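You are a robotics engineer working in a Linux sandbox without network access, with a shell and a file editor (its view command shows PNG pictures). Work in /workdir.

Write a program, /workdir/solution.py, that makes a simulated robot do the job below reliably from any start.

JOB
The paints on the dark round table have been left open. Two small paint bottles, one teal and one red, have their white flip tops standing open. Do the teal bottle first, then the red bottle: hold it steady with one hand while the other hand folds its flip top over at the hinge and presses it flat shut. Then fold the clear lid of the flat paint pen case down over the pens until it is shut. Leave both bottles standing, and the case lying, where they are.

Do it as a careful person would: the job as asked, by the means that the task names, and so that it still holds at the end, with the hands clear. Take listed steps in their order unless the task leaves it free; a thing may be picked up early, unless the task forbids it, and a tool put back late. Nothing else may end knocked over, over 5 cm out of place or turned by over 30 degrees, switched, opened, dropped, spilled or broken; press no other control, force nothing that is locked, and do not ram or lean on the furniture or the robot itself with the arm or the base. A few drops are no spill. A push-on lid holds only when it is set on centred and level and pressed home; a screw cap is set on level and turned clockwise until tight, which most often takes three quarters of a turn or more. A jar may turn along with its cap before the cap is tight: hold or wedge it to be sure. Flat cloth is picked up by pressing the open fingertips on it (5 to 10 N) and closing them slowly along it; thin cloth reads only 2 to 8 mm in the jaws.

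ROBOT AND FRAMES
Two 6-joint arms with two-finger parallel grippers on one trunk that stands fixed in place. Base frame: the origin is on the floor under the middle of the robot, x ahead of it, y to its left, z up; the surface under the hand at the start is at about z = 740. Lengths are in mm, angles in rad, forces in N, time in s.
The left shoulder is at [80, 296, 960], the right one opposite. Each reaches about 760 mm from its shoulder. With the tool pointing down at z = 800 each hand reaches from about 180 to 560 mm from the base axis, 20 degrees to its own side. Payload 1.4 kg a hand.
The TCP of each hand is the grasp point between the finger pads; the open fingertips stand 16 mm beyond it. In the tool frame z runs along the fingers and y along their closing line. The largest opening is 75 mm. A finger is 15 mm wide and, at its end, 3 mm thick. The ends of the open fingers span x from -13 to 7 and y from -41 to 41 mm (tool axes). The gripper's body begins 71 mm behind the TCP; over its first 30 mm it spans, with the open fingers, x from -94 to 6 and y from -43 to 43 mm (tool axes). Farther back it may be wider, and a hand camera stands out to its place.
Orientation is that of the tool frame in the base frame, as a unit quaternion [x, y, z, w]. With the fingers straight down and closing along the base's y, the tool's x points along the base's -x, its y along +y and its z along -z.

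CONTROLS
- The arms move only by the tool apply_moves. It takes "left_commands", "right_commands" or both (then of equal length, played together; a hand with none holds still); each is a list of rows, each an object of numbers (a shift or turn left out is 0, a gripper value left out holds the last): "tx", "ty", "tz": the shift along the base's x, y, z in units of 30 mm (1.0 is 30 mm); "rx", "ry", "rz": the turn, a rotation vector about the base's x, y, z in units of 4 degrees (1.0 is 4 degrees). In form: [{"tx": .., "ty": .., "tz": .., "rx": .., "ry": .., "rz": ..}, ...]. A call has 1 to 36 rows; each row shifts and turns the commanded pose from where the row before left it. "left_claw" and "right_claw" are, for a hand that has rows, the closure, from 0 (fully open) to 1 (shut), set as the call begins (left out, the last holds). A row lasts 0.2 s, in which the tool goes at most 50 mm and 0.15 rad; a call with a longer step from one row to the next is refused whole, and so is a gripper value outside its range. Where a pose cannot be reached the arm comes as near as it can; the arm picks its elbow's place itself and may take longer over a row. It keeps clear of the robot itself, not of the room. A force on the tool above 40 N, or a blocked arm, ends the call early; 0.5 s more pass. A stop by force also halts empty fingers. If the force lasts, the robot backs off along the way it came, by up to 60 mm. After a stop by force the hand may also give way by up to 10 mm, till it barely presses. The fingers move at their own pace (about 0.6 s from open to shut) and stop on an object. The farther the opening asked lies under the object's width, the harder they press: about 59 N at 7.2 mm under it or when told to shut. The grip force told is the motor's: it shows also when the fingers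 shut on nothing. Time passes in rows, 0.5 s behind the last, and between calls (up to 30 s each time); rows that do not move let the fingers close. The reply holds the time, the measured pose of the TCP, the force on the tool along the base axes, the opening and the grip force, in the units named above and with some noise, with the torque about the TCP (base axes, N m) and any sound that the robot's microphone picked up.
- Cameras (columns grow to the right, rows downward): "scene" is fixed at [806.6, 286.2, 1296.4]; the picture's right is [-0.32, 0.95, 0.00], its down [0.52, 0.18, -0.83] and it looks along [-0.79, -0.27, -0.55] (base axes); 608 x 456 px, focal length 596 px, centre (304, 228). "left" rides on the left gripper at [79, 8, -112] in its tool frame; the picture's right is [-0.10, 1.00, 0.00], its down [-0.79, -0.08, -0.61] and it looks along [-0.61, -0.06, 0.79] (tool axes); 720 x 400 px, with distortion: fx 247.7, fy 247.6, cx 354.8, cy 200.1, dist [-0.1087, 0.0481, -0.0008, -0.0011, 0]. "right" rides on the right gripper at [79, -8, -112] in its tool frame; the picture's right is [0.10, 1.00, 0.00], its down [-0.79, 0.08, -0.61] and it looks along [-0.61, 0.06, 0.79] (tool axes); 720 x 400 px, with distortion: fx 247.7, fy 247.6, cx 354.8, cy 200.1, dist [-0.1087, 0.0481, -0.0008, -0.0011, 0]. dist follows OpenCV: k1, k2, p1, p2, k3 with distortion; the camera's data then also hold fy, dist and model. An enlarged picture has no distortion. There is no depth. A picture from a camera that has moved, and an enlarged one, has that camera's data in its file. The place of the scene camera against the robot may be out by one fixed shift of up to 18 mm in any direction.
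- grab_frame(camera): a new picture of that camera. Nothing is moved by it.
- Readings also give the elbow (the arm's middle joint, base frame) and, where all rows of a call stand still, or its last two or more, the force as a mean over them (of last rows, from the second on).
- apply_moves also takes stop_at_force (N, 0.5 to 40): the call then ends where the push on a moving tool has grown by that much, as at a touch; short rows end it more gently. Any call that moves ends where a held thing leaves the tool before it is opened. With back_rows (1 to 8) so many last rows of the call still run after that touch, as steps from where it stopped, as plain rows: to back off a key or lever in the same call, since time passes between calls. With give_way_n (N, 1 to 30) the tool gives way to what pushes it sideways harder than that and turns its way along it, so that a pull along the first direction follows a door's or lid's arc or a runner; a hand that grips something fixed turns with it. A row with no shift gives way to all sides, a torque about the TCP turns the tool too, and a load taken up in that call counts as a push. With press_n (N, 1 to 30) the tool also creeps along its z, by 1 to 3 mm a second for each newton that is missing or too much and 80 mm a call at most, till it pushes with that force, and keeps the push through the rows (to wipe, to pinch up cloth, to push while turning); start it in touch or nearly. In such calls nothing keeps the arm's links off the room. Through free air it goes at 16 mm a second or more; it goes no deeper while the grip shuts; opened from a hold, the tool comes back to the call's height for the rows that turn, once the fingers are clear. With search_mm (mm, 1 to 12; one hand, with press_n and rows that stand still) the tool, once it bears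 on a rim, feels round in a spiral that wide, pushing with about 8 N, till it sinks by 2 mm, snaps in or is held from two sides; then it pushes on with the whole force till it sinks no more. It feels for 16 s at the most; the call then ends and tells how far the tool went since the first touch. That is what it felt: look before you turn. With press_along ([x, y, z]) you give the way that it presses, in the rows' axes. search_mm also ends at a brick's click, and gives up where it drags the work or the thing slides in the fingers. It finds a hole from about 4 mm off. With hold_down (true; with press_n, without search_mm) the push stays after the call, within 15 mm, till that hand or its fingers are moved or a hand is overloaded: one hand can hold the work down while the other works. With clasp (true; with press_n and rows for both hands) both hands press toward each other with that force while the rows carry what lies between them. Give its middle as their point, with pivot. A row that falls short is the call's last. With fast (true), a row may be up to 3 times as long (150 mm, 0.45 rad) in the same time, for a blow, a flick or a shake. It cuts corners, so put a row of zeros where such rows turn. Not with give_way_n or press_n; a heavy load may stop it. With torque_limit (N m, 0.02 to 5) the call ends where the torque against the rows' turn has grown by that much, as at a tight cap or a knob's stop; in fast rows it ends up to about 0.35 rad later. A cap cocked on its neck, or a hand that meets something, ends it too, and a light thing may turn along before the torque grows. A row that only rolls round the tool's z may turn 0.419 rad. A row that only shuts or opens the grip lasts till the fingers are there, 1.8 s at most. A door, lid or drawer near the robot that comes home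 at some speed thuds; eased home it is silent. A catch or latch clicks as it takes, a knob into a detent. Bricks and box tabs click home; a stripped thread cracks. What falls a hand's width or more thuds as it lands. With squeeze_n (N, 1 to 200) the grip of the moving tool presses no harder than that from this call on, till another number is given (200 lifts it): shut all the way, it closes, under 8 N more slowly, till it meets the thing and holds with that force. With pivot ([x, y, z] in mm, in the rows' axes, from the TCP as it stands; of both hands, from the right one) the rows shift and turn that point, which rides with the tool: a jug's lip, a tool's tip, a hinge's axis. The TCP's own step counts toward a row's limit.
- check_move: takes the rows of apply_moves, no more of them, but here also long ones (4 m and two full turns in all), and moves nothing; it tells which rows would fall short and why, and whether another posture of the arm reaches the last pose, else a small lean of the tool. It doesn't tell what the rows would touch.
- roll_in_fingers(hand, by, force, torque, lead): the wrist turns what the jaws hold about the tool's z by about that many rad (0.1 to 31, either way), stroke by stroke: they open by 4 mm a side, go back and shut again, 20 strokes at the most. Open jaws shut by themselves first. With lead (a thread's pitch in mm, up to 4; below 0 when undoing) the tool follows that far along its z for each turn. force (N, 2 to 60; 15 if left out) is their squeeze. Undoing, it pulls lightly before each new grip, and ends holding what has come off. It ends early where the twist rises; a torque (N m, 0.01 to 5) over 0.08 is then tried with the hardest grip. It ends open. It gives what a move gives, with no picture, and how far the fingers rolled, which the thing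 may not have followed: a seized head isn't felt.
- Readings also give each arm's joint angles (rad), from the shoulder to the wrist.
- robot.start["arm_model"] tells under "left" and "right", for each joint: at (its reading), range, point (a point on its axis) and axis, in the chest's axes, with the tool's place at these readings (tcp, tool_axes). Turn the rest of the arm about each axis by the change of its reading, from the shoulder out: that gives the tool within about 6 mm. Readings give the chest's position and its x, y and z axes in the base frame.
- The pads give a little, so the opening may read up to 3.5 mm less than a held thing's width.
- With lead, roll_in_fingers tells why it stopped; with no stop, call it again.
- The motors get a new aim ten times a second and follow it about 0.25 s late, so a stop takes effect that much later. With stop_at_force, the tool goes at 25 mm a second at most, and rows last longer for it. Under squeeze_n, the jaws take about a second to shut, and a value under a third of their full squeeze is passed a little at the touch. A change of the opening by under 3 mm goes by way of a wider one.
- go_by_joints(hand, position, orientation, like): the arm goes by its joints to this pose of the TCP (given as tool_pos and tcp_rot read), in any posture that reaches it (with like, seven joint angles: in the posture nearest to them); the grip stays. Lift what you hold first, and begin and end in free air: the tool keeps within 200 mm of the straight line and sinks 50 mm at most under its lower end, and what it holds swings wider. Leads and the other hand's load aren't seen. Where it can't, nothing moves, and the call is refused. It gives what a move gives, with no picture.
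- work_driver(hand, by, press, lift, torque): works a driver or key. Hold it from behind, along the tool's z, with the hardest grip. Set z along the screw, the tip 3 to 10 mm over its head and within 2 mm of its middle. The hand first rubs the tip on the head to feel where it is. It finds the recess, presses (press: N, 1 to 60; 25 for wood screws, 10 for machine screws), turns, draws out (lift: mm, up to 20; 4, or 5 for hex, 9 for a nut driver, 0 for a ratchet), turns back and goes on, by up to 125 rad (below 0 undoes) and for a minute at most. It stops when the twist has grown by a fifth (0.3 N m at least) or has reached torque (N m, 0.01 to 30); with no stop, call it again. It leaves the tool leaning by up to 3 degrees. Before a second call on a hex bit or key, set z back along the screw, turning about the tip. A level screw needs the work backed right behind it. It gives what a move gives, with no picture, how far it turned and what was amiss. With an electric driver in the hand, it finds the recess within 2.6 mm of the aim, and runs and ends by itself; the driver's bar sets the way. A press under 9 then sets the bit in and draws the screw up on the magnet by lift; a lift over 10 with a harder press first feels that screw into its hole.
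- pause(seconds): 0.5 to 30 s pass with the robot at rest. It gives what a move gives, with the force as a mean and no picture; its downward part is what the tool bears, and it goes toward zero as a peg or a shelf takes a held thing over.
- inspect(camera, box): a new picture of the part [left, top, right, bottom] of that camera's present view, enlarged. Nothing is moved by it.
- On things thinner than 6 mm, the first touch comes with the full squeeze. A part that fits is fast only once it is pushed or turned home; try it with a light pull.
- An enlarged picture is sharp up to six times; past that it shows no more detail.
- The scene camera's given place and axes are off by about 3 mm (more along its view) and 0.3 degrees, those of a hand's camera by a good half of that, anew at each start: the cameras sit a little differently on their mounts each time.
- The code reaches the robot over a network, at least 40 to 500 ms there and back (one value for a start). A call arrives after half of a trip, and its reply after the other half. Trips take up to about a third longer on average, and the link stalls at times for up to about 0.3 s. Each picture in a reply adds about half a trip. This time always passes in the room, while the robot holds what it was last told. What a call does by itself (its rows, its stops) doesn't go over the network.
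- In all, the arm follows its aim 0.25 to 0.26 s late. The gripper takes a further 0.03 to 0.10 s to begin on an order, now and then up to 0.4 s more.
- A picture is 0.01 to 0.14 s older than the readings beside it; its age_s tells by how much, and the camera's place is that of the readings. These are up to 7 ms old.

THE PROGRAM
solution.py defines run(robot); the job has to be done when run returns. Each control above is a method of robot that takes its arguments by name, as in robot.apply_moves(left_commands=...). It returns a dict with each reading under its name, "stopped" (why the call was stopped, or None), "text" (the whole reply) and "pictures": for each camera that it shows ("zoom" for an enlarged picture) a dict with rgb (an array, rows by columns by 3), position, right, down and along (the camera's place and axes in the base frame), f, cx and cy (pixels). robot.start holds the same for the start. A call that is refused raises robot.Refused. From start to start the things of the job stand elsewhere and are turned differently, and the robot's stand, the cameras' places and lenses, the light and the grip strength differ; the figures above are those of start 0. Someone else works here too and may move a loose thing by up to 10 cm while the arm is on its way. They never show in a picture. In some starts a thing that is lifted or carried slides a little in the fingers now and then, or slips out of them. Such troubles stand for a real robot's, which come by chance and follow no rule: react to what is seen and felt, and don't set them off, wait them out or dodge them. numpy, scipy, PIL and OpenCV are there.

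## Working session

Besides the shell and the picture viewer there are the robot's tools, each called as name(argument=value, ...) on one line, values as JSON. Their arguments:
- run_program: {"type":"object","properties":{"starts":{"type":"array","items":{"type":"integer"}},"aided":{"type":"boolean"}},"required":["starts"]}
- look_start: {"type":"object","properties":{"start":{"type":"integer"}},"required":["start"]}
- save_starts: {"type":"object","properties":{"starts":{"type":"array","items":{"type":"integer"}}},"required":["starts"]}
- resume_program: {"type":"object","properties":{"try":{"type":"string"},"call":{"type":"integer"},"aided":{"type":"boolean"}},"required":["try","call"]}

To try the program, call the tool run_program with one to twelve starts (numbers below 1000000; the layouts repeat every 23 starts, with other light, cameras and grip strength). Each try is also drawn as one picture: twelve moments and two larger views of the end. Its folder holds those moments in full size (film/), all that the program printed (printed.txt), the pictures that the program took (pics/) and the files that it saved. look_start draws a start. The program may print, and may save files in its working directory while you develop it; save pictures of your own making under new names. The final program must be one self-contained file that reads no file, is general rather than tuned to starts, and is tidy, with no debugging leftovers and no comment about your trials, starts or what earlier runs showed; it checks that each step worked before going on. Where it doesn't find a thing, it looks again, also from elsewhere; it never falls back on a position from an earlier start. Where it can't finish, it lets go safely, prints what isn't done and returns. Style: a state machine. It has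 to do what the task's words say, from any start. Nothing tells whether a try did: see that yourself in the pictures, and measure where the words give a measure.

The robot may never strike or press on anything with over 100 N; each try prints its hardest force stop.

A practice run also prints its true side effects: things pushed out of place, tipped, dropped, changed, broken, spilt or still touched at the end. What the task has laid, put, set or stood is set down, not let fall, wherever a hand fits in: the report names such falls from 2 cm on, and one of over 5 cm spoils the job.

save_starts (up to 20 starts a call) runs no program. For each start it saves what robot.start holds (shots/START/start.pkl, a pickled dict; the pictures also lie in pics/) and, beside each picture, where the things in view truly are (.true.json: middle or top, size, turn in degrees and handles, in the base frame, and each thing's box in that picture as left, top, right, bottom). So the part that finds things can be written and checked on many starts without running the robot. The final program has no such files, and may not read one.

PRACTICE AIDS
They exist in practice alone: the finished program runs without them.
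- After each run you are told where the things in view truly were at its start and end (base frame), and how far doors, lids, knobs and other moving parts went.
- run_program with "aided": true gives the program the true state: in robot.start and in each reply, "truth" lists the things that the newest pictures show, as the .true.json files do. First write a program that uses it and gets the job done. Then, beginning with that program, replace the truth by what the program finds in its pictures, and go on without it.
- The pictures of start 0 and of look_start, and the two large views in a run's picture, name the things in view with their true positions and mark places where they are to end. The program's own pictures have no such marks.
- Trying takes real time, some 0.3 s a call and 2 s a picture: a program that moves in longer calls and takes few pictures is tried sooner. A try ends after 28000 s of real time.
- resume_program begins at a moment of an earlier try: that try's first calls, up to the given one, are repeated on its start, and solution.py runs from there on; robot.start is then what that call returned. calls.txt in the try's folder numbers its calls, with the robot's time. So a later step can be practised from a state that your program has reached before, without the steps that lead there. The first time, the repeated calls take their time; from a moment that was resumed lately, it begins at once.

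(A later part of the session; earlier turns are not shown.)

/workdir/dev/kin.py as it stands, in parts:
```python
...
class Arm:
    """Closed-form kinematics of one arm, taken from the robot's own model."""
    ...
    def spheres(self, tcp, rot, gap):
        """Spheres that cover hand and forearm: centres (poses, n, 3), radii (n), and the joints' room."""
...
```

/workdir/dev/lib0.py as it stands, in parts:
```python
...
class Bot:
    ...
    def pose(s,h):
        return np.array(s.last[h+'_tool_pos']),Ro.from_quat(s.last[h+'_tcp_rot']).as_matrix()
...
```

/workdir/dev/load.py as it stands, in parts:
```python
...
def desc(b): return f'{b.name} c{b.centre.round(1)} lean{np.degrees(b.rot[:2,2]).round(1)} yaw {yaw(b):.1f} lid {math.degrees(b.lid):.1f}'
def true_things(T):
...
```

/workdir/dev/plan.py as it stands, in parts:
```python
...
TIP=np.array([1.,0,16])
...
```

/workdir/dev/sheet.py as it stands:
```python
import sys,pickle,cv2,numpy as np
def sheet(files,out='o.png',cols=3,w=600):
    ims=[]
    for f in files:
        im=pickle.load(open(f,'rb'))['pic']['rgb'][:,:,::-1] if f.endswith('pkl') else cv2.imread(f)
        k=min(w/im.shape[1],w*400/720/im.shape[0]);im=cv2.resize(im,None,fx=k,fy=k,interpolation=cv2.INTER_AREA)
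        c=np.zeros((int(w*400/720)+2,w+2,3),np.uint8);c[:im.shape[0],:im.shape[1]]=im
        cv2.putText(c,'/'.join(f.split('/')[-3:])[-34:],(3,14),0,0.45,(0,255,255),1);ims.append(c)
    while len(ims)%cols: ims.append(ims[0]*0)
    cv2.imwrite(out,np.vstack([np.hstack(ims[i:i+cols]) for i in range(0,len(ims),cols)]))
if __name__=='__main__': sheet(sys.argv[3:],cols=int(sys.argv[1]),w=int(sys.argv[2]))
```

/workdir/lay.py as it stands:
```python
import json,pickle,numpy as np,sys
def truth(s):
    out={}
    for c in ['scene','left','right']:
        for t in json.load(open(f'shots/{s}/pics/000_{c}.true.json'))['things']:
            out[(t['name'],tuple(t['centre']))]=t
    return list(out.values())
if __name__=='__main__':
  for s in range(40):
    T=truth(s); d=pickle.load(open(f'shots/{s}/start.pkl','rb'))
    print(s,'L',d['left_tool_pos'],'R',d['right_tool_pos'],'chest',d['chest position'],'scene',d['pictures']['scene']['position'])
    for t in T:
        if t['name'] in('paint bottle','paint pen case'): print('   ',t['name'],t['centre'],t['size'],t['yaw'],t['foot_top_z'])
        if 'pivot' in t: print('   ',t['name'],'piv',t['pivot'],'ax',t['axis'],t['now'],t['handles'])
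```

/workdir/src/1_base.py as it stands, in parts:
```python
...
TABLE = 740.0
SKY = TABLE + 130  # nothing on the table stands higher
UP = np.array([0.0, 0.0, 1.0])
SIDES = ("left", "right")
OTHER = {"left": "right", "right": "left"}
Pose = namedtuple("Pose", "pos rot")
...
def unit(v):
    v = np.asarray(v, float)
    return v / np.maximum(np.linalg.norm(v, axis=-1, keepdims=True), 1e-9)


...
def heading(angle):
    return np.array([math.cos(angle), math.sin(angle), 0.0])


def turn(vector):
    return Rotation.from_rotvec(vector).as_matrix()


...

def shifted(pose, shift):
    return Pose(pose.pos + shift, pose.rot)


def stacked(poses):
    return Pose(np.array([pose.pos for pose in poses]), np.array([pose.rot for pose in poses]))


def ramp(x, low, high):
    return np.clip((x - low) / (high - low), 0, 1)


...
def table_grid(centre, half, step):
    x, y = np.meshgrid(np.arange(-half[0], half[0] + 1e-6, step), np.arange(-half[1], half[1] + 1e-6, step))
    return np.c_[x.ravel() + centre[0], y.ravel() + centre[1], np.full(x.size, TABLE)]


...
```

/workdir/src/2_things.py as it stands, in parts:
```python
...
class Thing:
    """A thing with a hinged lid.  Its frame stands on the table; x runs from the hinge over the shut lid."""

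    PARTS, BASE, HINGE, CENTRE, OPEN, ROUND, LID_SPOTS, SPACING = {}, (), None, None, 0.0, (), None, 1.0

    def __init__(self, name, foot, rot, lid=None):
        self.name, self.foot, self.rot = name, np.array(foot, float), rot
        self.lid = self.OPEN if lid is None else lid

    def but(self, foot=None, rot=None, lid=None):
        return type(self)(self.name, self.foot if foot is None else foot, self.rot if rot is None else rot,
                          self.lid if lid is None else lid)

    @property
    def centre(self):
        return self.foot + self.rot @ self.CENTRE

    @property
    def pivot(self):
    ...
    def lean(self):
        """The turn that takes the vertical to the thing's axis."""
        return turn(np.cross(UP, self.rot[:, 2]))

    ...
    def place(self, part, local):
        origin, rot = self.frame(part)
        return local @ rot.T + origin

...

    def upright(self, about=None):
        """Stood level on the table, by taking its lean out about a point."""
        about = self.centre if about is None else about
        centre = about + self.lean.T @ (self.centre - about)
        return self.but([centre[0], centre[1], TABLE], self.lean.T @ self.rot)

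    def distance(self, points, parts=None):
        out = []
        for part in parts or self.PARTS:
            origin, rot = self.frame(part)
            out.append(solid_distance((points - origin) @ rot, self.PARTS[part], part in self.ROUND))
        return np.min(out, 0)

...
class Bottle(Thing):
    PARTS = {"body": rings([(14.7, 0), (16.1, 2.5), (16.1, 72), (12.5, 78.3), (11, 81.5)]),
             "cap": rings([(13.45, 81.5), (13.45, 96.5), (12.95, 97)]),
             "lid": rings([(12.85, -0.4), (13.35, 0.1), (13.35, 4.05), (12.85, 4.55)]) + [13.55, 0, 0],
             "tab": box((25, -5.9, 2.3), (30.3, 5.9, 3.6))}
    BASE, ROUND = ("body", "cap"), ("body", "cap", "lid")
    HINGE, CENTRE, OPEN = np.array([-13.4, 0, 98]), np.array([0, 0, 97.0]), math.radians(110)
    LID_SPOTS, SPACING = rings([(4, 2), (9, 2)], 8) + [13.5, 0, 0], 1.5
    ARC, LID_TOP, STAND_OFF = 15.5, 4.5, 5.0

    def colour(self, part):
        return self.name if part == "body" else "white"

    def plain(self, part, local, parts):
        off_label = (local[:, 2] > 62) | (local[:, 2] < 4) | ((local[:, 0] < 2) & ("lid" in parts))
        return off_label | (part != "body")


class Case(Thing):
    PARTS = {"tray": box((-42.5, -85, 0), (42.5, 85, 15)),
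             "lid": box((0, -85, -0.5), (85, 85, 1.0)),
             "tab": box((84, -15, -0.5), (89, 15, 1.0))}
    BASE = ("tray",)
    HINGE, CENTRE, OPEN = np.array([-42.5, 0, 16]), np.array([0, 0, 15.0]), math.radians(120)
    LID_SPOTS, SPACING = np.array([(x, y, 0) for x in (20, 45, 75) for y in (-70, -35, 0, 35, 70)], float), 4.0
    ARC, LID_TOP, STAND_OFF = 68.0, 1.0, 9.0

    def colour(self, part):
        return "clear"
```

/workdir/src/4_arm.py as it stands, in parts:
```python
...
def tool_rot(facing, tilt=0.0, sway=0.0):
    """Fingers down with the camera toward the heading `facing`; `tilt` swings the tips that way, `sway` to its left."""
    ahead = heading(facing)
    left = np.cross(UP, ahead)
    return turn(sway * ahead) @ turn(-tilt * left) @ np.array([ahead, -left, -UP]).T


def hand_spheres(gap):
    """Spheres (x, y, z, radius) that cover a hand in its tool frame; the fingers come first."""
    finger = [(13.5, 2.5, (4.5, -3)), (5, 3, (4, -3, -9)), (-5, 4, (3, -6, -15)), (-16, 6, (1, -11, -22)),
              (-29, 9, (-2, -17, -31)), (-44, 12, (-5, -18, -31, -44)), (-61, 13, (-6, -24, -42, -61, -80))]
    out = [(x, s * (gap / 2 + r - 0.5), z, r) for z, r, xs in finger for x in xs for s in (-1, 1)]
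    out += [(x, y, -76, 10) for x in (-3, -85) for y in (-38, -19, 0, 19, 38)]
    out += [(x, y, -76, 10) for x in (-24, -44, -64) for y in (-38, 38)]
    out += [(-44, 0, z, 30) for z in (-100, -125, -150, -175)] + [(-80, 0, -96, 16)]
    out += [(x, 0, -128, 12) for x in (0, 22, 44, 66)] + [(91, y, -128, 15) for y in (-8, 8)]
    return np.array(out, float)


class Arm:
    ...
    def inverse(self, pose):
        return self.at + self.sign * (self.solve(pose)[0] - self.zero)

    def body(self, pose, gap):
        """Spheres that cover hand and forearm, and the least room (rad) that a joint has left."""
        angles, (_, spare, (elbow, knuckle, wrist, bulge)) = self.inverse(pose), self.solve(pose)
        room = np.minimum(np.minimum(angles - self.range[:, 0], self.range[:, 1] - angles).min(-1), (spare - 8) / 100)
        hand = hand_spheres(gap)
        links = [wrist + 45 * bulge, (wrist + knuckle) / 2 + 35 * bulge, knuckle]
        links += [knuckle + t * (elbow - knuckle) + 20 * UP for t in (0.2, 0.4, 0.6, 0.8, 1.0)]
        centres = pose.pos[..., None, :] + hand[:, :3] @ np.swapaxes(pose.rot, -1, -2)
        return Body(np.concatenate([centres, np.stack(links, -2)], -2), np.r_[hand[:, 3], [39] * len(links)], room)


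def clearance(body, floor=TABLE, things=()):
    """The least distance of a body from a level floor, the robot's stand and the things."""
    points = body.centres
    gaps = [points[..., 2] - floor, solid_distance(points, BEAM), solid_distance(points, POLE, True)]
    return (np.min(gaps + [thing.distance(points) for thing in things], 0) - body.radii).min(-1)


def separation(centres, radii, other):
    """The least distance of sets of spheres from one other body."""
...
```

```bash
cd /workdir
cat > src/5_plan.py <<'E'
# ---------------------------------------------------------------- planning

GRIP_HEIGHT, OPENING, HELD_GAP = 62.0, 64.0, 31.5

Hold = namedtuple("Hold", "cost side way body")
Push = namedtuple("Push", "cost side way")


def shortfall(room, wanted):
    """A cost that grows as the room falls under what is wanted, and forbids what leaves next to none."""
    return 2 * np.maximum(wanted - room, 0) ** 2 / wanted + np.where(room < 2, np.inf, 0)


def is_near(pose, other, distance=40.0, angle=0.25):
    return ((np.linalg.norm(pose.pos - other.pos, axis=-1) < distance)
            & (np.sum(pose.rot * other.rot, (-1, -2)) > 1 + 2 * math.cos(angle)))


def lowest(spheres, rots):
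    """How high the lowest of a hand's spheres reaches, from the TCP."""
    return (rots[..., 2, :] @ spheres[:, :3].T - spheres[:, 3]).min(-1)


def along(points, rots):
    return Pose(points, np.broadcast_to(rots[..., None, :, :], points.shape + (3,)))


def hold_options(arm, side, now, bottle, others, clutter):
    """Slanting grips on the bottle's body, with the camera on top; a way runs from above the things to the grip."""
    rots = np.array([tool_rot(facing, tilt) for facing in np.radians(np.arange(0, 360, 6))
                     for tilt in np.radians([42, 46, 50, 54])])
    fingers, level = rots[..., 2], unit(rots[..., 2] * [1, 1, 0])
    grip = bottle.foot + GRIP_HEIGHT * UP - 3 * level
    high = grip - 90 * fingers
    high[:, 2] = SKY + 12 - lowest(hand_spheres(OPENING), rots)
    way = along(np.stack([high, (high + grip - 45 * fingers) / 2, grip - 45 * fingers, grip - 22 * fingers, grip], 1), rots)
    body = arm.body(way, OPENING)
    heel = (grip - 105 * level)[:, None] * [1, 1, 0] + table_grid((0, 0), (25, 25), 25)
    costs = (shortfall(clearance(body, TABLE + 12).min(1), 24) + shortfall(clearance(body, 0, others).min(1), 36)
             + shortfall(150 * body.room.min(1), 24) + 15 * clutter(heel) + 10 * ~is_near(Pose(high, rots), now)
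             + shortfall((bottle.distance(body.centres, ("lid", "tab")) - body.radii).min((1, 2)), 12))
    return [Hold(costs[i], side, Pose(way.pos[i], way.rot[i]), arm.body(Pose(grip[i], rots[i]), HELD_GAP))
            for i in np.nonzero(np.isfinite(costs))[0]]


def stroke(thing, rots, offset):
    """Ways of the shut fingers: a place to look from, down behind the lid, and over the hinge onto the shut lid.

    Also gives how far the fingers reach ahead of their tip where they meet the lid.
    """
    ahead, aside, _ = thing.rot.T
    fingers = hand_spheres(0)[:FINGER_SPHERES] - np.r_[TIP, 0]
    low, centres = lowest(fingers, rots), fingers[:, :3] @ np.swapaxes(rots, -1, -2)
    lid = thing.but(lid=max(thing.lid, thing.OPEN)).place("tab", thing.PARTS["tab"]) - thing.pivot
    start, top = thing.STROKE[0][1], lid[:, 2].max()
    beside_lid = start - low[:, None] + centres[..., 2] - fingers[:, 3] < top + 4
    lead = np.where(beside_lid, centres @ ahead + fingers[:, 3], 0).max(1)
    behind = (lid @ ahead).min() - lead - thing.MARGIN
    steps = [(behind, top + 14, 1), (behind, start, 1)] + thing.STROKE
    tips = [thing.pivot + np.outer(forward, ahead) + np.outer(height - low, UP) + share * offset * aside
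            for forward, height, share in steps]
    look = thing.centre - rots @ thing.VIEW
    look[:, 2] = np.maximum(look[:, 2], SKY + 12 - lowest(hand_spheres(0), rots))
    return along(np.stack([look] + [tip - rots @ TIP for tip in tips], 1), rots), lead


class Pushes:
    """All the strokes by which one hand can fold a lid, each with its cost."""

    ROTS = np.array([tool_rot(*np.radians([facing, tilt, sway])) for facing in range(0, 360, 15)
                     for tilt in (-30, -15, 0, 12, 24) for sway in range(-36, 37, 12) if math.hypot(tilt, sway) < 40])

    def __init__(self, arm, side, now, thing, others):
        rots = self.ROTS[arm.body(Pose(thing.pivot + 30 * UP, self.ROTS), 0).room > 0]
        ways, leads = zip(*(stroke(thing, rots, offset) for offset in thing.OFFSETS))
        self.side, self.way = side, Pose(*map(np.concatenate, zip(*ways)))
        look = Pose(self.way.pos[:, 0], self.way.rot[:, 0])
        self.body = arm.body(self.way, 0)
        shares = np.linspace(0.2, 0.9, 8)
        self.sight = thing.centre + shares[:, None] * (look.pos + look.rot @ EYE - thing.centre)[:, None]
        self.sight_radii = 28 * (1 - shares)
        blocked = np.min([each.distance(self.sight) for each in [thing, *others]], (0, 2)) < 6
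        self.costs = (0.25 * np.degrees(np.arccos(-np.clip(look.rot[:, 2, 2], -1, 1))) + 1.2 * np.concatenate(leads)
                      + 0.1 * np.repeat(np.abs(thing.OFFSETS), len(rots)) + 15 * blocked
                      + shortfall(clearance(self.body, TABLE - 20, others).min(1), 30)
                      + shortfall(150 * self.body.room.min(1), 24) + 8 * ~is_near(look, now, angle=0.12))

    def best(self, other, limit=np.inf):
        """The cheapest stroke beside the other arm's body, if there is one under the limit."""
        chosen = np.nonzero(self.costs < limit)[0]
        if not len(chosen):
            return None
        gaps = separation(self.body.centres[chosen], self.body.radii, other).min(1)
        hidden = ramp(separation(self.sight[chosen], self.sight_radii, other), 5, -15)
        costs = self.costs[chosen] + shortfall(gaps - 8, 34) + 20 * hidden
        i = chosen[costs.argmin()]
        return Push(costs.min(), self.side, Pose(self.way.pos[i], self.way.rot[i])) if costs.min() < limit else None


def best_hold(holds, pushes):
    """The grip that, together with the other hand's best stroke beside it, costs least."""
    best, limit = None, np.inf
    for hold in sorted(holds, key=lambda hold: hold.cost):
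        push = pushes[OTHER[hold.side]].best(hold.body, limit - hold.cost)
        if push:
            best, limit = hold, hold.cost + push.cost
    return best


def route(arm, start, goal, gap, other):
    """Poses along a way in joint space that keeps above the things and off the other arm, or None."""
    ends = arm.inverse(stacked([start, goal]))

    def path(vias):
        corners = [ends[0], *vias, ends[1]]
        return np.vstack([np.linspace(a, b, int(np.abs(b - a).sum() / 0.07) + 2)[1:] for a, b in zip(corners, corners[1:])])

    def cost(angles):
        body = arm.body(arm.forward(angles), gap)
        room = np.minimum(clearance(body, SKY - 25), separation(body.centres, body.radii, other))
        return np.sum(np.maximum(36 - room, 0) ** 2) / 30 + len(angles) + (np.inf if room[3:].min(initial=99) < 0 else 0)

    options, chance = [path([])], np.random.default_rng(1)
    if cost(options[0]) > len(options[0]) + 8:
        for _ in range(120):
            vias = ends[0] + np.sort(chance.random((chance.integers(1, 3), 1)), 0) * (ends[1] - ends[0])
            vias += chance.normal(0, chance.uniform(0.05, 0.35), vias.shape)
            options.append(path(np.clip(vias, arm.range[:, 0] + 0.08, arm.range[:, 1] - 0.08)))
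    best = min(options, key=cost)
    return [Pose(*pose) for pose in zip(*arm.forward(best))] if np.isfinite(cost(best)) else None


E
python - <<'E'
s=open('/workdir/src/2_things.py').read()
s=s.replace('''    """A thing with a hinged lid.  Its frame stands on the table; x runs from the hinge over the shut lid."""

    PARTS, BASE, HINGE, CENTRE, OPEN, ROUND, LID_SPOTS, SPACING = {}, (), None, None, 0.0, (), None, 1.0
''','''    """A thing with a hinged lid.  Its frame stands on the table; x runs from the hinge over the shut lid."""

    PARTS = {}  # the corners of each convex part, in the frame of the thing or of its lid
    BASE, ROUND = (), ()  # the parts that do not swing with the lid, and those that are turned shapes
    HINGE, CENTRE, OPEN = None, None, 0.0
    LID_SPOTS, SPACING = None, 1.0  # where the lid shows its colour, and the step between outline points
    VIEW = None  # where the centre lies in the tool frame of the hand that aims at the lid
    STROKE = []  # the fingertip's way from the hinge: ahead, up, and its share of the offset along the hinge
    OFFSETS, MARGIN = (0,), 0.0  # the offsets to choose from, and the gap at which the tip comes down behind the lid
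''')
s=s.replace('''    ARC, LID_TOP, STAND_OFF = 15.5, 4.5, 5.0
''','''    VIEW, STROKE, MARGIN = np.array([25.0, 0, 75]), [(-8, 14.5, 0), (4, 14.5, 0), (15, 7, 0)], 6.0
''')
s=s.replace('''    ARC, LID_TOP, STAND_OFF = 68.0, 1.0, 9.0
''','''    VIEW, OFFSETS, MARGIN = np.array([0.0, 0, 195]), (0, -35, 35, -60, 60), 9.0
    STROKE = [(-42, 59, 1), (-20, 67, 1), (4, 69, 1), (36, 59, 0.7), (58, 38, 0.35), (67, 18, 0), (68, 5, 0)]
''')
old=s[s.index('    def upright('):s.index('    def distance(')]
s=s.replace(old,'''    def upright(self, lean, about):
        """Stood on the table, once the lean of the view has been taken out about a point."""
        centre = about + lean.T @ (self.centre - about)
        return self.but([centre[0], centre[1], TABLE], self.lean.T @ self.rot)

''')
s=s.replace('''        """The turn that takes the vertical to the thing's axis."""
        return turn(np.cross(UP, self.rot[:, 2]))''','''        return leaning(self.rot[:, 2])''')
open('/workdir/src/2_things.py','w').write(s)
s=open('/workdir/src/1_base.py').read()
s=s.replace('''def shifted(pose, shift):''','''def leaning(axis):
    """The turn that takes the vertical to a nearly upright axis."""
    return turn(np.cross(UP, axis))


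def shifted(pose, shift):''')
open('/workdir/src/1_base.py','w').write(s)
E
cat > dev/p3.py <<'E'
exec(open('/workdir/dev/load.py').read())
def ang(R):
    f=math.degrees(math.atan2(R[1,0],R[0,0]));return f'f{f:.0f} tilt{math.degrees(math.acos(min(1,-R[2,2]))):.0f}'
for s in map(int,sys.argv[1:]) if len(sys.argv)>1 else range(23):
    st=pickle.load(open(f'shots/{s}/start.pkl','rb'));W=true_things(truth(s));A={h:Arm(st,h) for h in SIDES}
    park={h:Pose(np.array([250,330*g,1000.]),tool_rot(math.pi,-.2)) for h,g in(('left',1),('right',-1))}
    o=f'{s:2d}'
    for n in('teal','red'):
        t=time.time();others=[b for k,b in W.items() if k!=n]
        holds=[h for side in SIDES for h in hold_options(A[side],side,park[side],W[n],others,lambda p:0)]
        P={side:Pushes(A[side],side,park[side],W[n],others) for side in SIDES}
        h=best_hold(holds,P)
        if h is None: o+=f' | {n} NONE';continue
        p=P[OTHER[h.side]].best(h.body);pb=A[p.side].body(p.way,0);hb=A[h.side].body(h.way,64)
        r1=route(A[h.side],park[h.side],Pose(h.way.pos[0],h.way.rot[0]),64,A[p.side].body(park[p.side],0))
        r2=route(A[p.side],park[p.side],Pose(p.way.pos[0],p.way.rot[0]),0,h.body)
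        o+=f' | {n} {h.side[0]} {ang(h.way.rot[0])} c{h.cost:.0f} cl{clearance(hb,0,others).min():.0f} rm{hb.room.min():.2f}; {ang(p.way.rot[0])} c{p.cost:.0f} sep{separation(pb.centres,pb.radii,h.body).min():.0f} rm{pb.room.min():.2f} r{len(r1 or [])},{len(r2 or [])} {time.time()-t:.0f}s'
        W[n]=W[n].but(lid=0.)
    others=[W['teal'],W['red']];t=time.time()
    p=min((Pushes(A[side],side,park[side],W['case'],others).best(A[OTHER[side]].body(park[OTHER[side]],0)) for side in SIDES),key=lambda p:p.cost if p else 1e9)
    o+=f' | case {p.side[0]} {ang(p.way.rot[0])} c{p.cost:.0f} cl{clearance(A[p.side].body(p.way,0),0,others).min():.0f} off{(p.way.pos[2]-W["case"].pivot)@W["case"].rot[:,1]:.0f} {time.time()-t:.0f}s'
    print(o,flush=True)
E
python dev/p3.py
```

```text
 0 | teal l f-96 tilt46 c11 cl34 rm0.34; f125 tilt27 c27 sep32 rm0.14 r52,80 1s | red r f108 tilt50 c43 cl15 rm0.25; f-135 tilt24 c79 sep15 rm0.30 r60,56 2s | case r f165 tilt12 c24 cl26 off-60 4s
 1 | teal l f-102 tilt46 c10 cl51 rm0.19; f110 tilt27 c37 sep28 rm0.36 r79,62 0s | red r f72 tilt50 c24 cl55 rm0.10; f-155 tilt27 c84 sep13 rm0.16 r58,70 1s | case r f180 tilt12 c16 cl30 off-1 5s
 2 | teal l f-96 tilt46 c11 cl34 rm0.28; f125 tilt27 c27 sep32 rm0.48 r62,67 1s | red r f90 tilt46 c10 cl63 rm0.45; f-130 tilt33 c27 sep32 rm0.24 r48,72 1s | case l f30 tilt0 c18 cl30 off1 5s
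 3 | teal l f-96 tilt46 c11 cl34 rm0.28; f125 tilt27 c27 sep32 rm0.48 r62,67 1s | red r f96 tilt46 c10 cl42 rm0.49; f-125 tilt27 c35 sep32 rm0.17 r47,69 1s | case r f120 tilt0 c20 cl29 off-35 4s
 4 | teal l f-96 tilt46 c11 cl34 rm0.28; f125 tilt27 c27 sep32 rm0.48 r62,67 1s | red r f114 tilt46 c10 cl36 rm0.27; f-156 tilt39 c34 sep31 rm0.78 r43,60 1s | case l f90 tilt0 c22 cl33 off60 4s
 5 | teal l f-96 tilt46 c10 cl44 rm0.42; f125 tilt27 c27 sep32 rm0.28 r49,76 1s | red r f96 tilt46 c10 cl48 rm0.28; f-140 tilt27 c28 sep32 rm0.57 r55,64 1s | case l f105 tilt0 c22 cl29 off60 4s
 6 | teal l f-96 tilt46 c11 cl34 rm0.46; f125 tilt27 c27 sep32 rm0.39 r57,73 1s | red r f90 tilt50 c23 cl36 rm0.10; f-138 tilt17 c62 sep17 rm0.18 r60,63 1s | case l f105 tilt0 c16 cl32 off-0 4s
 7 | teal l f-96 tilt46 c11 cl34 rm0.46; f125 tilt27 c27 sep32 rm0.39 r57,73 1s | red r f84 tilt46 c10 cl81 rm0.18; f-160 tilt33 c42 sep27 rm0.13 r55,69 1s | case l f105 tilt0 c16 cl27 off-0 5s
 8 | teal l f-96 tilt46 c11 cl34 rm0.46; f125 tilt27 c27 sep32 rm0.39 r57,73 1s | red r f108 tilt46 c10 cl120 rm0.20; f22 tilt38 c32 sep31 rm0.30 r46,71 1s | case l f105 tilt0 c16 cl42 off-0 5s
 9 | teal l f-96 tilt46 c11 cl34 rm0.46; f125 tilt27 c27 sep32 rm0.39 r57,73 1s | red r f90 tilt50 c21 cl45 rm0.11; f-135 tilt24 c41 sep23 rm0.21 r58,67 1s | case l f120 tilt0 c21 cl30 off-35 4s
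10 | teal l f-96 tilt46 c11 cl34 rm0.34; f125 tilt27 c27 sep32 rm0.15 r52,80 0s | red r f120 tilt46 c10 cl93 rm0.16; f22 tilt38 c30 sep32 rm0.26 r54,70 1s | case l f105 tilt0 c16 cl36 off-0 5s
11 | teal l f-96 tilt46 c11 cl34 rm0.46; f125 tilt27 c27 sep32 rm0.39 r57,73 1s | red r f96 tilt46 c10 cl84 rm0.47; f-140 tilt27 c27 sep32 rm0.22 r48,70 1s | case l f90 tilt0 c16 cl28 off0 5s
12 | teal l f-102 tilt46 c10 cl49 rm0.22; f-22 tilt38 c31 sep31 rm0.22 r52,71 1s | red r f102 tilt46 c17 cl25 rm0.35; f22 tilt38 c32 sep31 rm0.18 r57,69 1s | case l f105 tilt12 c19 cl28 off3 5s
13 | teal l f-96 tilt46 c11 cl34 rm0.46; f125 tilt27 c27 sep32 rm0.39 r57,73 1s | red r f96 tilt46 c10 cl53 rm0.30; f-140 tilt27 c27 sep32 rm0.56 r54,64 1s | case l f90 tilt0 c22 cl30 off60 5s
14 | teal l f-96 tilt46 c11 cl34 rm0.46; f125 tilt27 c27 sep32 rm0.39 r57,73 1s | red r f90 tilt54 c31 cl56 rm0.20; f-170 tilt27 c73 sep15 rm0.20 r55,62 1s | case l f90 tilt0 c19 cl32 off35 5s
15 | teal l f-96 tilt46 c11 cl34 rm0.28; f125 tilt27 c27 sep32 rm0.48 r62,67 1s | red r f108 tilt46 c10 cl64 rm0.22; f37 tilt38 c35 sep28 rm0.54 r48,72 1s | case l f30 tilt0 c18 cl30 off1 5s
16 | teal l f-96 tilt46 c11 cl34 rm0.28; f125 tilt27 c27 sep32 rm0.48 r62,67 1s | red r f96 tilt46 c31 cl17 rm0.35; f-140 tilt27 c36 sep32 rm0.38 r52,67 1s | case l f60 tilt0 c21 cl40 off36 4s
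17 | teal l f-96 tilt46 c11 cl34 rm0.46; f125 tilt27 c27 sep32 rm0.39 r57,73 1s | red r f90 tilt46 c10 cl56 rm0.17; f-130 tilt33 c27 sep32 rm0.20 r56,67 1s | case l f105 tilt0 c19 cl28 off-35 5s
18 | teal l f-96 tilt46 c11 cl34 rm0.46; f125 tilt27 c27 sep32 rm0.39 r57,73 1s | red r f78 tilt46 c10 cl104 rm0.15; f-140 tilt27 c27 sep32 rm0.27 r56,75 1s | case l f105 tilt0 c16 cl38 off-0 5s
19 | teal l f-96 tilt46 c11 cl34 rm0.28; f125 tilt27 c27 sep32 rm0.48 r62,67 1s | red l f6 tilt46 c21 cl22 rm0.15; f100 tilt27 c54 sep19 rm0.17 r91,51 1s | case r f120 tilt0 c17 cl29 off-0 5s
20 | teal r f114 tilt46 c79 cl6 rm0.06; f-110 tilt27 c27 sep32 rm0.61 r92,42 1s | red r f114 tilt46 c10 cl85 rm0.29; f22 tilt38 c29 sep32 rm0.22 r53,70 1s | case l f105 tilt0 c16 cl31 off-0 5s
21 | teal l f-96 tilt46 c11 cl34 rm0.28; f125 tilt27 c27 sep32 rm0.48 r62,67 1s | red r f84 tilt46 c10 cl49 rm0.25; f-125 tilt27 c26 sep32 rm0.18 r53,71 1s | case l f90 tilt0 c22 cl37 off60 5s
22 | teal l f-96 tilt46 c11 cl34 rm0.28; f125 tilt27 c27 sep32 rm0.48 r62,67 1s | red r f108 tilt46 c10 cl97 rm0.15; f22 tilt38 c29 sep32 rm0.34 r46,73 1s | case r f120 tilt0 c17 cl36 off-0 5s
```

```bash
cd /workdir
python - <<'E'
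s=open('/workdir/src/4_arm.py').read()
s=s.replace('''    """Spheres (x, y, z, radius) that cover a hand in its tool frame; the fingers come first."""''','''    """Spheres (x, y, z, radius) that cover a hand in its tool frame; the fingers come first.

    They grow with their distance from the fingertips, since the hand's turn is known to a few degrees only.
    """''')
s=s.replace('''    return np.array(out, float)

''','''    out = np.array(out, float)
    out[:, 3] += 0.05 * np.hypot(out[:, 0] - TIP[0], out[:, 2] - TIP[2])
    return out

''')
s=s.replace("[39] * len(links)","[48] * len(links)")
open('/workdir/src/4_arm.py','w').write(s)
s=open('/workdir/src/5_plan.py').read()
old=s[s.index('    rots = np.array([tool_rot(facing, tilt)'):s.index('    return [Hold(costs[i]')]
s=s.replace(old,'''    grips = [(tool_rot(*np.radians([facing, tilt])), height) for facing in range(0, 360, 6) for tilt, height in GRIPS]
    rots, heights = map(np.array, zip(*grips))
    fingers, level = rots[..., 2], unit(rots[..., 2] * [1, 1, 0])
    grip, drop = bottle.foot + np.outer(heights, UP) - 3 * level, lowest(hand_spheres(OPENING), rots)
    high = grip - 90 * fingers
    high[:, 2] = SKY + 5 - drop
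    way = along(np.stack([high, (high + grip - 45 * fingers) / 2, grip - 45 * fingers, grip - 22 * fingers, grip], 1), rots)
    body = arm.body(way, OPENING)
    heel = (grip - 105 * level)[:, None] * [1, 1, 0] + table_grid((0, 0), (25, 25), 25)
    costs = (shortfall(clearance(body).min(1), 26) + shortfall(clearance(body, 0, others).min(1), 30)
             + shortfall((bottle.distance(body.centres, ("lid", "tab")) - body.radii).min((1, 2)), 12)
             + shortfall(150 * body.room.min(1), 24) + 30 * clutter(heel) * ramp(heights + drop, 50, 10)
             + 10 * ~is_near(Pose(high, rots), now))
''')
s=s.replace('''GRIP_HEIGHT, OPENING, HELD_GAP = 62.0, 64.0, 31.5
''','''GRIPS = ((42, 60), (46, 56), (46, 62), (50, 58), (50, 63), (54, 63), (58, 65))  # tilt in degrees, and height
OPENING, HELD_GAP = 64.0, 31.5
''')
s=s.replace("SKY + 12 - lowest(hand_spheres(0)","SKY + 10 - lowest(hand_spheres(0)")
s=s.replace("shortfall(gaps - 8, 34)","shortfall(gaps, 28)").replace("others).min(1), 30)\n                      + shortfall(150","others).min(1), 26)\n                      + shortfall(150")
s=s.replace("int(np.abs(b - a).sum() / 0.07)","int(np.linalg.norm(b - a) / 0.08)").replace("np.maximum(36 - room, 0)","np.maximum(28 - room, 0)")
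open('/workdir/src/5_plan.py','w').write(s)
s=open('/workdir/dev/p3.py').read()
s=s.replace("c{h.cost:.0f}","h{h.way.pos[-1,2]-740:.0f} c{h.cost:.0f}")
open('/workdir/dev/p3.py','w').write(s)
E
python dev/p3.py 0 1 2 6 7 9 12 14 16 19 20 22
```

```text
 0 | teal l f-84 tilt46 h62 c10 cl34 rm0.35; f145 tilt33 c22 sep29 rm0.22 r25,31 1s | red r f108 tilt50 h58 c28 cl16 rm0.25; f-135 tilt24 c49 sep12 rm0.29 r27,24 2s | case r f180 tilt24 c26 cl21 off-60 4s
 1 | teal l f-102 tilt46 h62 c10 cl49 rm0.19; f130 tilt33 c30 sep26 rm0.40 r33,24 1s | red r f72 tilt54 h63 c25 cl48 rm0.10; f180 tilt36 c77 sep9 rm0.15 r25,25 1s | case r f180 tilt12 c17 cl27 off-1 5s
 2 | teal l f-96 tilt50 h63 c11 cl36 rm0.29; f180 tilt36 c21 sep27 rm0.42 r27,23 1s | red r f84 tilt50 h63 c11 cl59 rm0.31; f-125 tilt27 c20 sep26 rm0.17 r25,31 1s | case l f45 tilt0 c19 cl29 off1 5s
 6 | teal l f-90 tilt50 h63 c11 cl36 rm0.31; f180 tilt36 c20 sep27 rm0.24 r26,26 1s | red r f96 tilt54 h63 c18 cl37 rm0.27; f-138 tilt17 c42 sep13 rm0.17 r26,27 2s | case l f105 tilt0 c17 cl29 off-0 6s
 7 | teal l f-90 tilt50 h63 c11 cl36 rm0.31; f180 tilt36 c20 sep27 rm0.24 r26,26 1s | red r f84 tilt46 h62 c10 cl81 rm0.18; f-160 tilt33 c32 sep24 rm0.12 r26,27 1s | case l f105 tilt0 c18 cl23 off-0 6s
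 9 | teal l f-90 tilt50 h63 c11 cl36 rm0.31; f180 tilt36 c20 sep27 rm0.23 r26,26 1s | red r f96 tilt46 h56 c11 cl51 rm0.27; f-135 tilt24 c31 sep17 rm0.20 r25,28 1s | case l f105 tilt0 c21 cl22 off-35 5s
12 | teal l f-102 tilt50 h63 c11 cl50 rm0.15; f-22 tilt38 c24 sep28 rm0.22 r24,31 1s | red r f96 tilt50 h63 c13 cl25 rm0.20; f22 tilt38 c25 sep26 rm0.18 r27,31 1s | case l f60 tilt12 c18 cl27 off3 4s
14 | teal l f-90 tilt50 h63 c11 cl36 rm0.31; f180 tilt36 c20 sep27 rm0.23 r26,26 1s | red r f90 tilt54 h63 c18 cl55 rm0.20; f-170 tilt27 c55 sep10 rm0.19 r25,24 2s | case l f90 tilt0 c21 cl29 off35 5s
16 | teal l f-96 tilt50 h63 c11 cl36 rm0.29; f180 tilt36 c21 sep27 rm0.42 r27,23 1s | red r f96 tilt46 h56 c18 cl20 rm0.35; f-125 tilt27 c28 sep25 rm0.31 r25,28 1s | case l f60 tilt0 c22 cl34 off36 4s
19 | teal l f-96 tilt50 h63 c11 cl36 rm0.29; f180 tilt36 c21 sep27 rm0.42 r27,23 1s | red r f108 tilt46 h56 c11 cl76 rm0.18; f25 tilt33 c52 sep10 rm0.32 r22,31 1s | case r f120 tilt0 c18 cl25 off-0 5s
20 | teal r f114 tilt42 h60 c92 cl3 rm0.03; f-85 tilt33 c23 sep24 rm0.21 r38,28 1s | red r f96 tilt50 h63 c11 cl91 rm0.31; f-125 tilt27 c23 sep25 rm0.23 r25,29 1s | case l f105 tilt0 c17 cl27 off-0 4s
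22 | teal l f-96 tilt50 h63 c11 cl36 rm0.29; f180 tilt36 c21 sep27 rm0.42 r27,23 1s | red r f102 tilt50 h63 c11 cl100 rm0.18; f22 tilt38 c24 sep27 rm0.34 r20,31 1s | case r f120 tilt0 c18 cl31 off-0 5s
```

```bash
cd /workdir
cat > dev/p4.py <<'E'
exec(open('/workdir/dev/load.py').read())
s,n=int(sys.argv[1]),sys.argv[2]
def ang(R):
    f=math.degrees(math.atan2(R[1,0],R[0,0]));return f'f{f:.0f} tilt{math.degrees(math.acos(min(1,-R[2,2]))):.0f}'
st=pickle.load(open(f'shots/{s}/start.pkl','rb'));W=true_things(truth(s));A={h:Arm(st,h) for h in SIDES}
for b in W.values(): print(desc(b))
park={h:Pose(np.array([250,330*g,1000.]),tool_rot(math.pi,-.2)) for h,g in(('left',1),('right',-1))}
others=[b for k,b in W.items() if k!=n]
P={side:Pushes(A[side],side,park[side],W[n],others) for side in SIDES}
for side in SIDES:
    holds=hold_options(A[side],side,park[side],W[n],others,lambda p:0);R=[]
    print(side,len(holds),sorted({round(math.degrees(math.atan2(h.way.rot[0][1,0],h.way.rot[0][0,0]))) for h in holds}),'pushes',np.isfinite(P[OTHER[side]].costs).sum())
    for h in holds:
        p=P[OTHER[side]].best(h.body)
        if p: R.append((h.cost+p.cost,h,p))
    for c,h,p in sorted(R,key=lambda r:r[0])[:6]:
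        pb=A[p.side].body(p.way,0);hb=A[h.side].body(h.way,64)
        d=np.linalg.norm(pb.centres[:,:,None]-h.body.centres,axis=-1)-pb.radii[:,None]-h.body.radii;k,i,j=np.unravel_index(d.argmin(),d.shape)
        print(f'  {c:.0f} {ang(h.way.rot[0])} h{h.way.pos[-1,2]-740:.0f} c{h.cost:.0f} cl{clearance(hb,0,others).min():.0f} rm{hb.room.min():.2f}; {ang(p.way.rot[0])} c{p.cost:.0f} sep{d.min():.0f} at way{k} {i},{j} rm{pb.room.min():.2f}')
E
python dev/p4.py 20 teal; python dev/p4.py 1 red;python dev/p4.py 0 red
```

```text
case c[305. 110. 755.] lean[0. 0.] yaw 98.0 lid 120.0
teal c[403.7 196.9 837. ] lean[0. 0.] yaw -78.5 lid 110.0
red c[361.8 -69.9 837. ] lean[0. 0.] yaw -16.8 lid 110.0
left 64 [-108, -102, -96, -90, -84, -78, -72, -66, 30, 36, 42, 48, 54] pushes 18
right 1 [114] pushes 328
  115 f114 tilt42 h60 c92 cl3 rm0.03; f-85 tilt33 c23 sep24 at way5 46,72 rm0.21
case c[305.  10. 755.] lean[0. 0.] yaw 98.0 lid 120.0
teal c[487.6 -56.7 837. ] lean[0. 0.] yaw 178.9 lid 110.0
red c[ 325.6 -161.2  837. ] lean[0. 0.] yaw 118.6 lid 110.0
left 0 [] pushes 379
right 58 [72, 78, 84, 90, 96, 102, 108, 114, 120, 126] pushes 81
  102 f72 tilt54 h63 c25 cl48 rm0.10; f180 tilt36 c77 sep9 at way2 0,50 rm0.15
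  104 f72 tilt58 h65 c36 cl48 rm0.09; f-150 tilt24 c68 sep7 at way2 46,72 rm0.23
  106 f78 tilt58 h65 c28 cl63 rm0.30; f180 tilt36 c79 sep8 at way2 1,37 rm0.15
  106 f78 tilt54 h63 c18 cl63 rm0.29; f180 tilt36 c88 sep5 at way2 46,72 rm0.15
  109 f72 tilt50 h58 c23 cl49 rm0.10; f-172 tilt38 c87 sep6 at way2 0,50 rm0.17
  111 f72 tilt50 h63 c18 cl49 rm0.10; f-155 tilt27 c93 sep6 at way2 0,50 rm0.08
case c[305. 110. 755.] lean[0. 0.] yaw 98.0 lid 120.0
teal c[430.  149.4 837. ] lean[0. 0.] yaw 90.0 lid 110.0
red c[320.8   8.4 837. ] lean[0. 0.] yaw 146.5 lid 110.0
left 0 [] pushes 281
right 40 [102, 108, 114, 120, 126, 132] pushes 296
  78 f108 tilt50 h58 c28 cl16 rm0.25; f-135 tilt24 c49 sep12 at way2 2,37 rm0.29
  78 f102 tilt46 h56 c27 cl21 rm0.09; f-135 tilt24 c51 sep11 at way2 0,37 rm0.29
  78 f108 tilt46 h56 c21 cl18 rm0.24; f-135 tilt24 c57 sep9 at way2 2,37 rm0.29
  81 f102 tilt50 h58 c35 cl19 rm0.08; f-135 tilt24 c45 sep14 at way2 0,37 rm0.29
  85 f108 tilt54 h63 c38 cl13 rm0.25; f-135 tilt24 c48 sep13 at way2 2,37 rm0.29
  86 f108 tilt50 h63 c29 cl14 rm0.25; f-135 tilt24 c58 sep9 at way2 2,37 rm0.29
```

```bash
cd /workdir
python - <<'E'
s=open('/workdir/src/5_plan.py').read()
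s=s.replace("GRIPS = ((42, 60),","GRIPS = ((32, 60), (37, 60), (42, 60),")
s=s.replace("for tilt in (-30, -15, 0, 12, 24) for sway in range(-36, 37, 12) if math.hypot(tilt, sway) < 40])","for tilt in (-45, -30, -15, 0, 12, 24) for sway in range(-48, 49, 12) if math.hypot(tilt, sway) < 51])")
open('/workdir/src/5_plan.py','w').write(s)
E
python dev/p4.py 20 teal; python dev/p4.py 1 red;python dev/p4.py 0 red
cat > dev/p5.py <<'E'
exec(open('/workdir/dev/load.py').read())
rng=np.random.default_rng(int(sys.argv[1]))
def ang(R):
    f=math.degrees(math.atan2(R[1,0],R[0,0]));return f'f{f:.0f} tilt{math.degrees(math.acos(min(1,-R[2,2]))):.0f}'
park={h:Pose(np.array([250,330*g,1000.]),tool_rot(math.pi,-.2)) for h,g in(('left',1),('right',-1))}
C=[]
for it in range(int(sys.argv[2])):
    s=rng.integers(23);n=('teal','red')[it%2]
    st=pickle.load(open(f'shots/{s}/start.pkl','rb'));W=true_things(truth(s));A={h:Arm(st,h) for h in SIDES}
    if n=='red': W['teal']=W['teal'].but(lid=0.)
    others=[b for k,b in W.items() if k!=n]
    while 1:
        b=W[n].but(W[n].foot+rng.uniform(40,100)*heading(rng.uniform(0,7)))
        if min(o.distance(b.corners()).min() for o in others)>15 and np.hypot(*(b.foot[:2]-[700,0]))<430: break
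    holds=[h for side in SIDES for h in hold_options(A[side],side,park[side],b,others,lambda p:0)]
    P={side:Pushes(A[side],side,park[side],b,others) for side in SIDES}
    h=best_hold(holds,P)
    if h is None: print(s,desc(b),'NONE',len(holds));C.append(999);continue
    p=P[OTHER[h.side]].best(h.body);pb=A[p.side].body(p.way,0);hb=A[h.side].body(h.way,64);C.append(h.cost+p.cost)
    if C[-1]>80: print(s,desc(b),f'{h.side[0]} {ang(h.way.rot[0])} c{h.cost:.0f} cl{clearance(hb,0,others).min():.0f} rm{hb.room.min():.2f}; {ang(p.way.rot[0])} c{p.cost:.0f} sep{separation(pb.centres,pb.radii,h.body).min():.0f} rm{pb.room.min():.2f}',flush=True)
print(np.percentile(C,[10,50,75,90,95]))
E
OMP_NUM_THREADS=1 python dev/p5.py 1 60 & OMP_NUM_THREADS=1 python dev/p5.py 2 60; wait
```

```text
case c[305. 110. 755.] lean[0. 0.] yaw 98.0 lid 120.0
teal c[403.7 196.9 837. ] lean[0. 0.] yaw -78.5 lid 110.0
red c[361.8 -69.9 837. ] lean[0. 0.] yaw -16.8 lid 110.0
left 102 [-120, -114, -108, -102, -96, -90, -84, -78, -72, -66, 30, 36, 42, 48, 54, 60, 66, 72, 78, 84, 90] pushes 65
  103 f-90 tilt58 h65 c28 cl46 rm0.16; f131 tilt46 c76 sep4 at way2 57,72 rm0.20
  108 f-96 tilt54 h63 c26 cl47 rm0.10; f131 tilt46 c82 sep3 at way1 33,72 rm0.20
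  117 f-84 tilt58 h65 c28 cl44 rm0.31; f-30 tilt42 c89 sep3 at way1 28,72 rm0.29
right 2 [0, 114] pushes 438
  115 f114 tilt42 h60 c92 cl3 rm0.03; f-165 tilt48 c23 sep26 at way5 46,72 rm0.70
  131 f0 tilt32 h60 c49 cl34 rm0.02; f-45 tilt42 c83 sep3 at way5 50,71 rm0.07
case c[305.  10. 755.] lean[0. 0.] yaw 98.0 lid 120.0
teal c[487.6 -56.7 837. ] lean[0. 0.] yaw 178.9 lid 110.0
red c[ 325.6 -161.2  837. ] lean[0. 0.] yaw 118.6 lid 110.0
left 0 [] pushes 475
right 83 [72, 78, 84, 90, 96, 102, 108, 114, 120, 126, 132, 138, 144] pushes 144
  102 f72 tilt54 h63 c25 cl48 rm0.10; f180 tilt36 c77 sep9 at way2 0,50 rm0.15
  104 f72 tilt58 h65 c36 cl48 rm0.09; f-150 tilt24 c68 sep7 at way2 46,72 rm0.23
  105 f78 tilt54 h63 c18 cl63 rm0.29; f154 tilt46 c87 sep7 at way2 0,50 rm0.33
  106 f78 tilt58 h65 c28 cl63 rm0.30; f180 tilt36 c79 sep8 at way2 1,37 rm0.15
  109 f72 tilt50 h58 c23 cl49 rm0.10; f-172 tilt38 c87 sep6 at way2 0,50 rm0.17
  111 f72 tilt50 h63 c18 cl49 rm0.10; f-155 tilt27 c93 sep6 at way2 0,50 rm0.08
case c[305. 110. 755.] lean[0. 0.] yaw 98.0 lid 120.0
teal c[430.  149.4 837. ] lean[0. 0.] yaw 90.0 lid 110.0
red c[320.8   8.4 837. ] lean[0. 0.] yaw 146.5 lid 110.0
left 0 [] pushes 371
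right 51 [102, 108, 114, 120, 126, 132] pushes 389
  78 f108 tilt50 h58 c28 cl16 rm0.25; f-135 tilt24 c49 sep12 at way2 2,37 rm0.29
  78 f102 tilt46 h56 c27 cl21 rm0.09; f-135 tilt24 c51 sep11 at way2 0,37 rm0.29
  78 f108 tilt46 h56 c21 cl18 rm0.24; f-135 tilt24 c57 sep9 at way2 2,37 rm0.29
  81 f102 tilt50 h58 c35 cl19 rm0.08; f-135 tilt24 c45 sep14 at way2 0,37 rm0.29
  85 f108 tilt54 h63 c38 cl13 rm0.25; f-135 tilt24 c48 sep13 at way2 2,37 rm0.29
  86 f108 tilt50 h63 c29 cl14 rm0.25; f-135 tilt24 c58 sep9 at way2 2,37 rm0.29
20 teal c[461.7 207.8 837. ] lean[0. 0.] yaw -78.5 lid 110.0 NONE 88
6 red c[472.3 -15.  837. ] lean[0. 0.] yaw 143.9 lid 110.0 r f96 tilt54 c18 cl37 rm0.20; f-140 tilt27 c64 sep12 rm0.09
1 red c[ 287.9 -111.3  837. ] lean[0. 0.] yaw 118.6 lid 110.0 r f84 tilt58 c37 cl22 rm0.11; f-153 tilt17 c48 sep11 rm0.28
1 teal c[ 564.4 -100.2  837. ] lean[0. 0.] yaw 178.9 lid 110.0 r f84 tilt58 c28 cl123 rm0.17; f34 tilt50 c105 sep20 rm0.03
20 teal c[349.7 238.4 837. ] lean[0. 0.] yaw -78.5 lid 110.0 r f120 tilt46 c68 cl13 rm0.01; f-115 tilt33 c22 sep27 rm0.71
14 red c[ 343.8 -147.2  837. ] lean[0. 0.] yaw 128.5 lid 110.0 r f78 tilt54 c18 cl81 rm0.19; f-155 tilt27 c62 sep14 rm0.09
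20 teal c[459.4 201.5 837. ] lean[0. 0.] yaw -78.5 lid 110.0 l f-84 tilt58 c28 cl62 rm0.24; f-30 tilt42 c119 sep3 rm0.03
[31.69372266 33.2815435  41.85586479 72.24591311 92.67532435]
[31.60718154 32.26673773 38.51042216 52.76260111 65.8710265 ]
```

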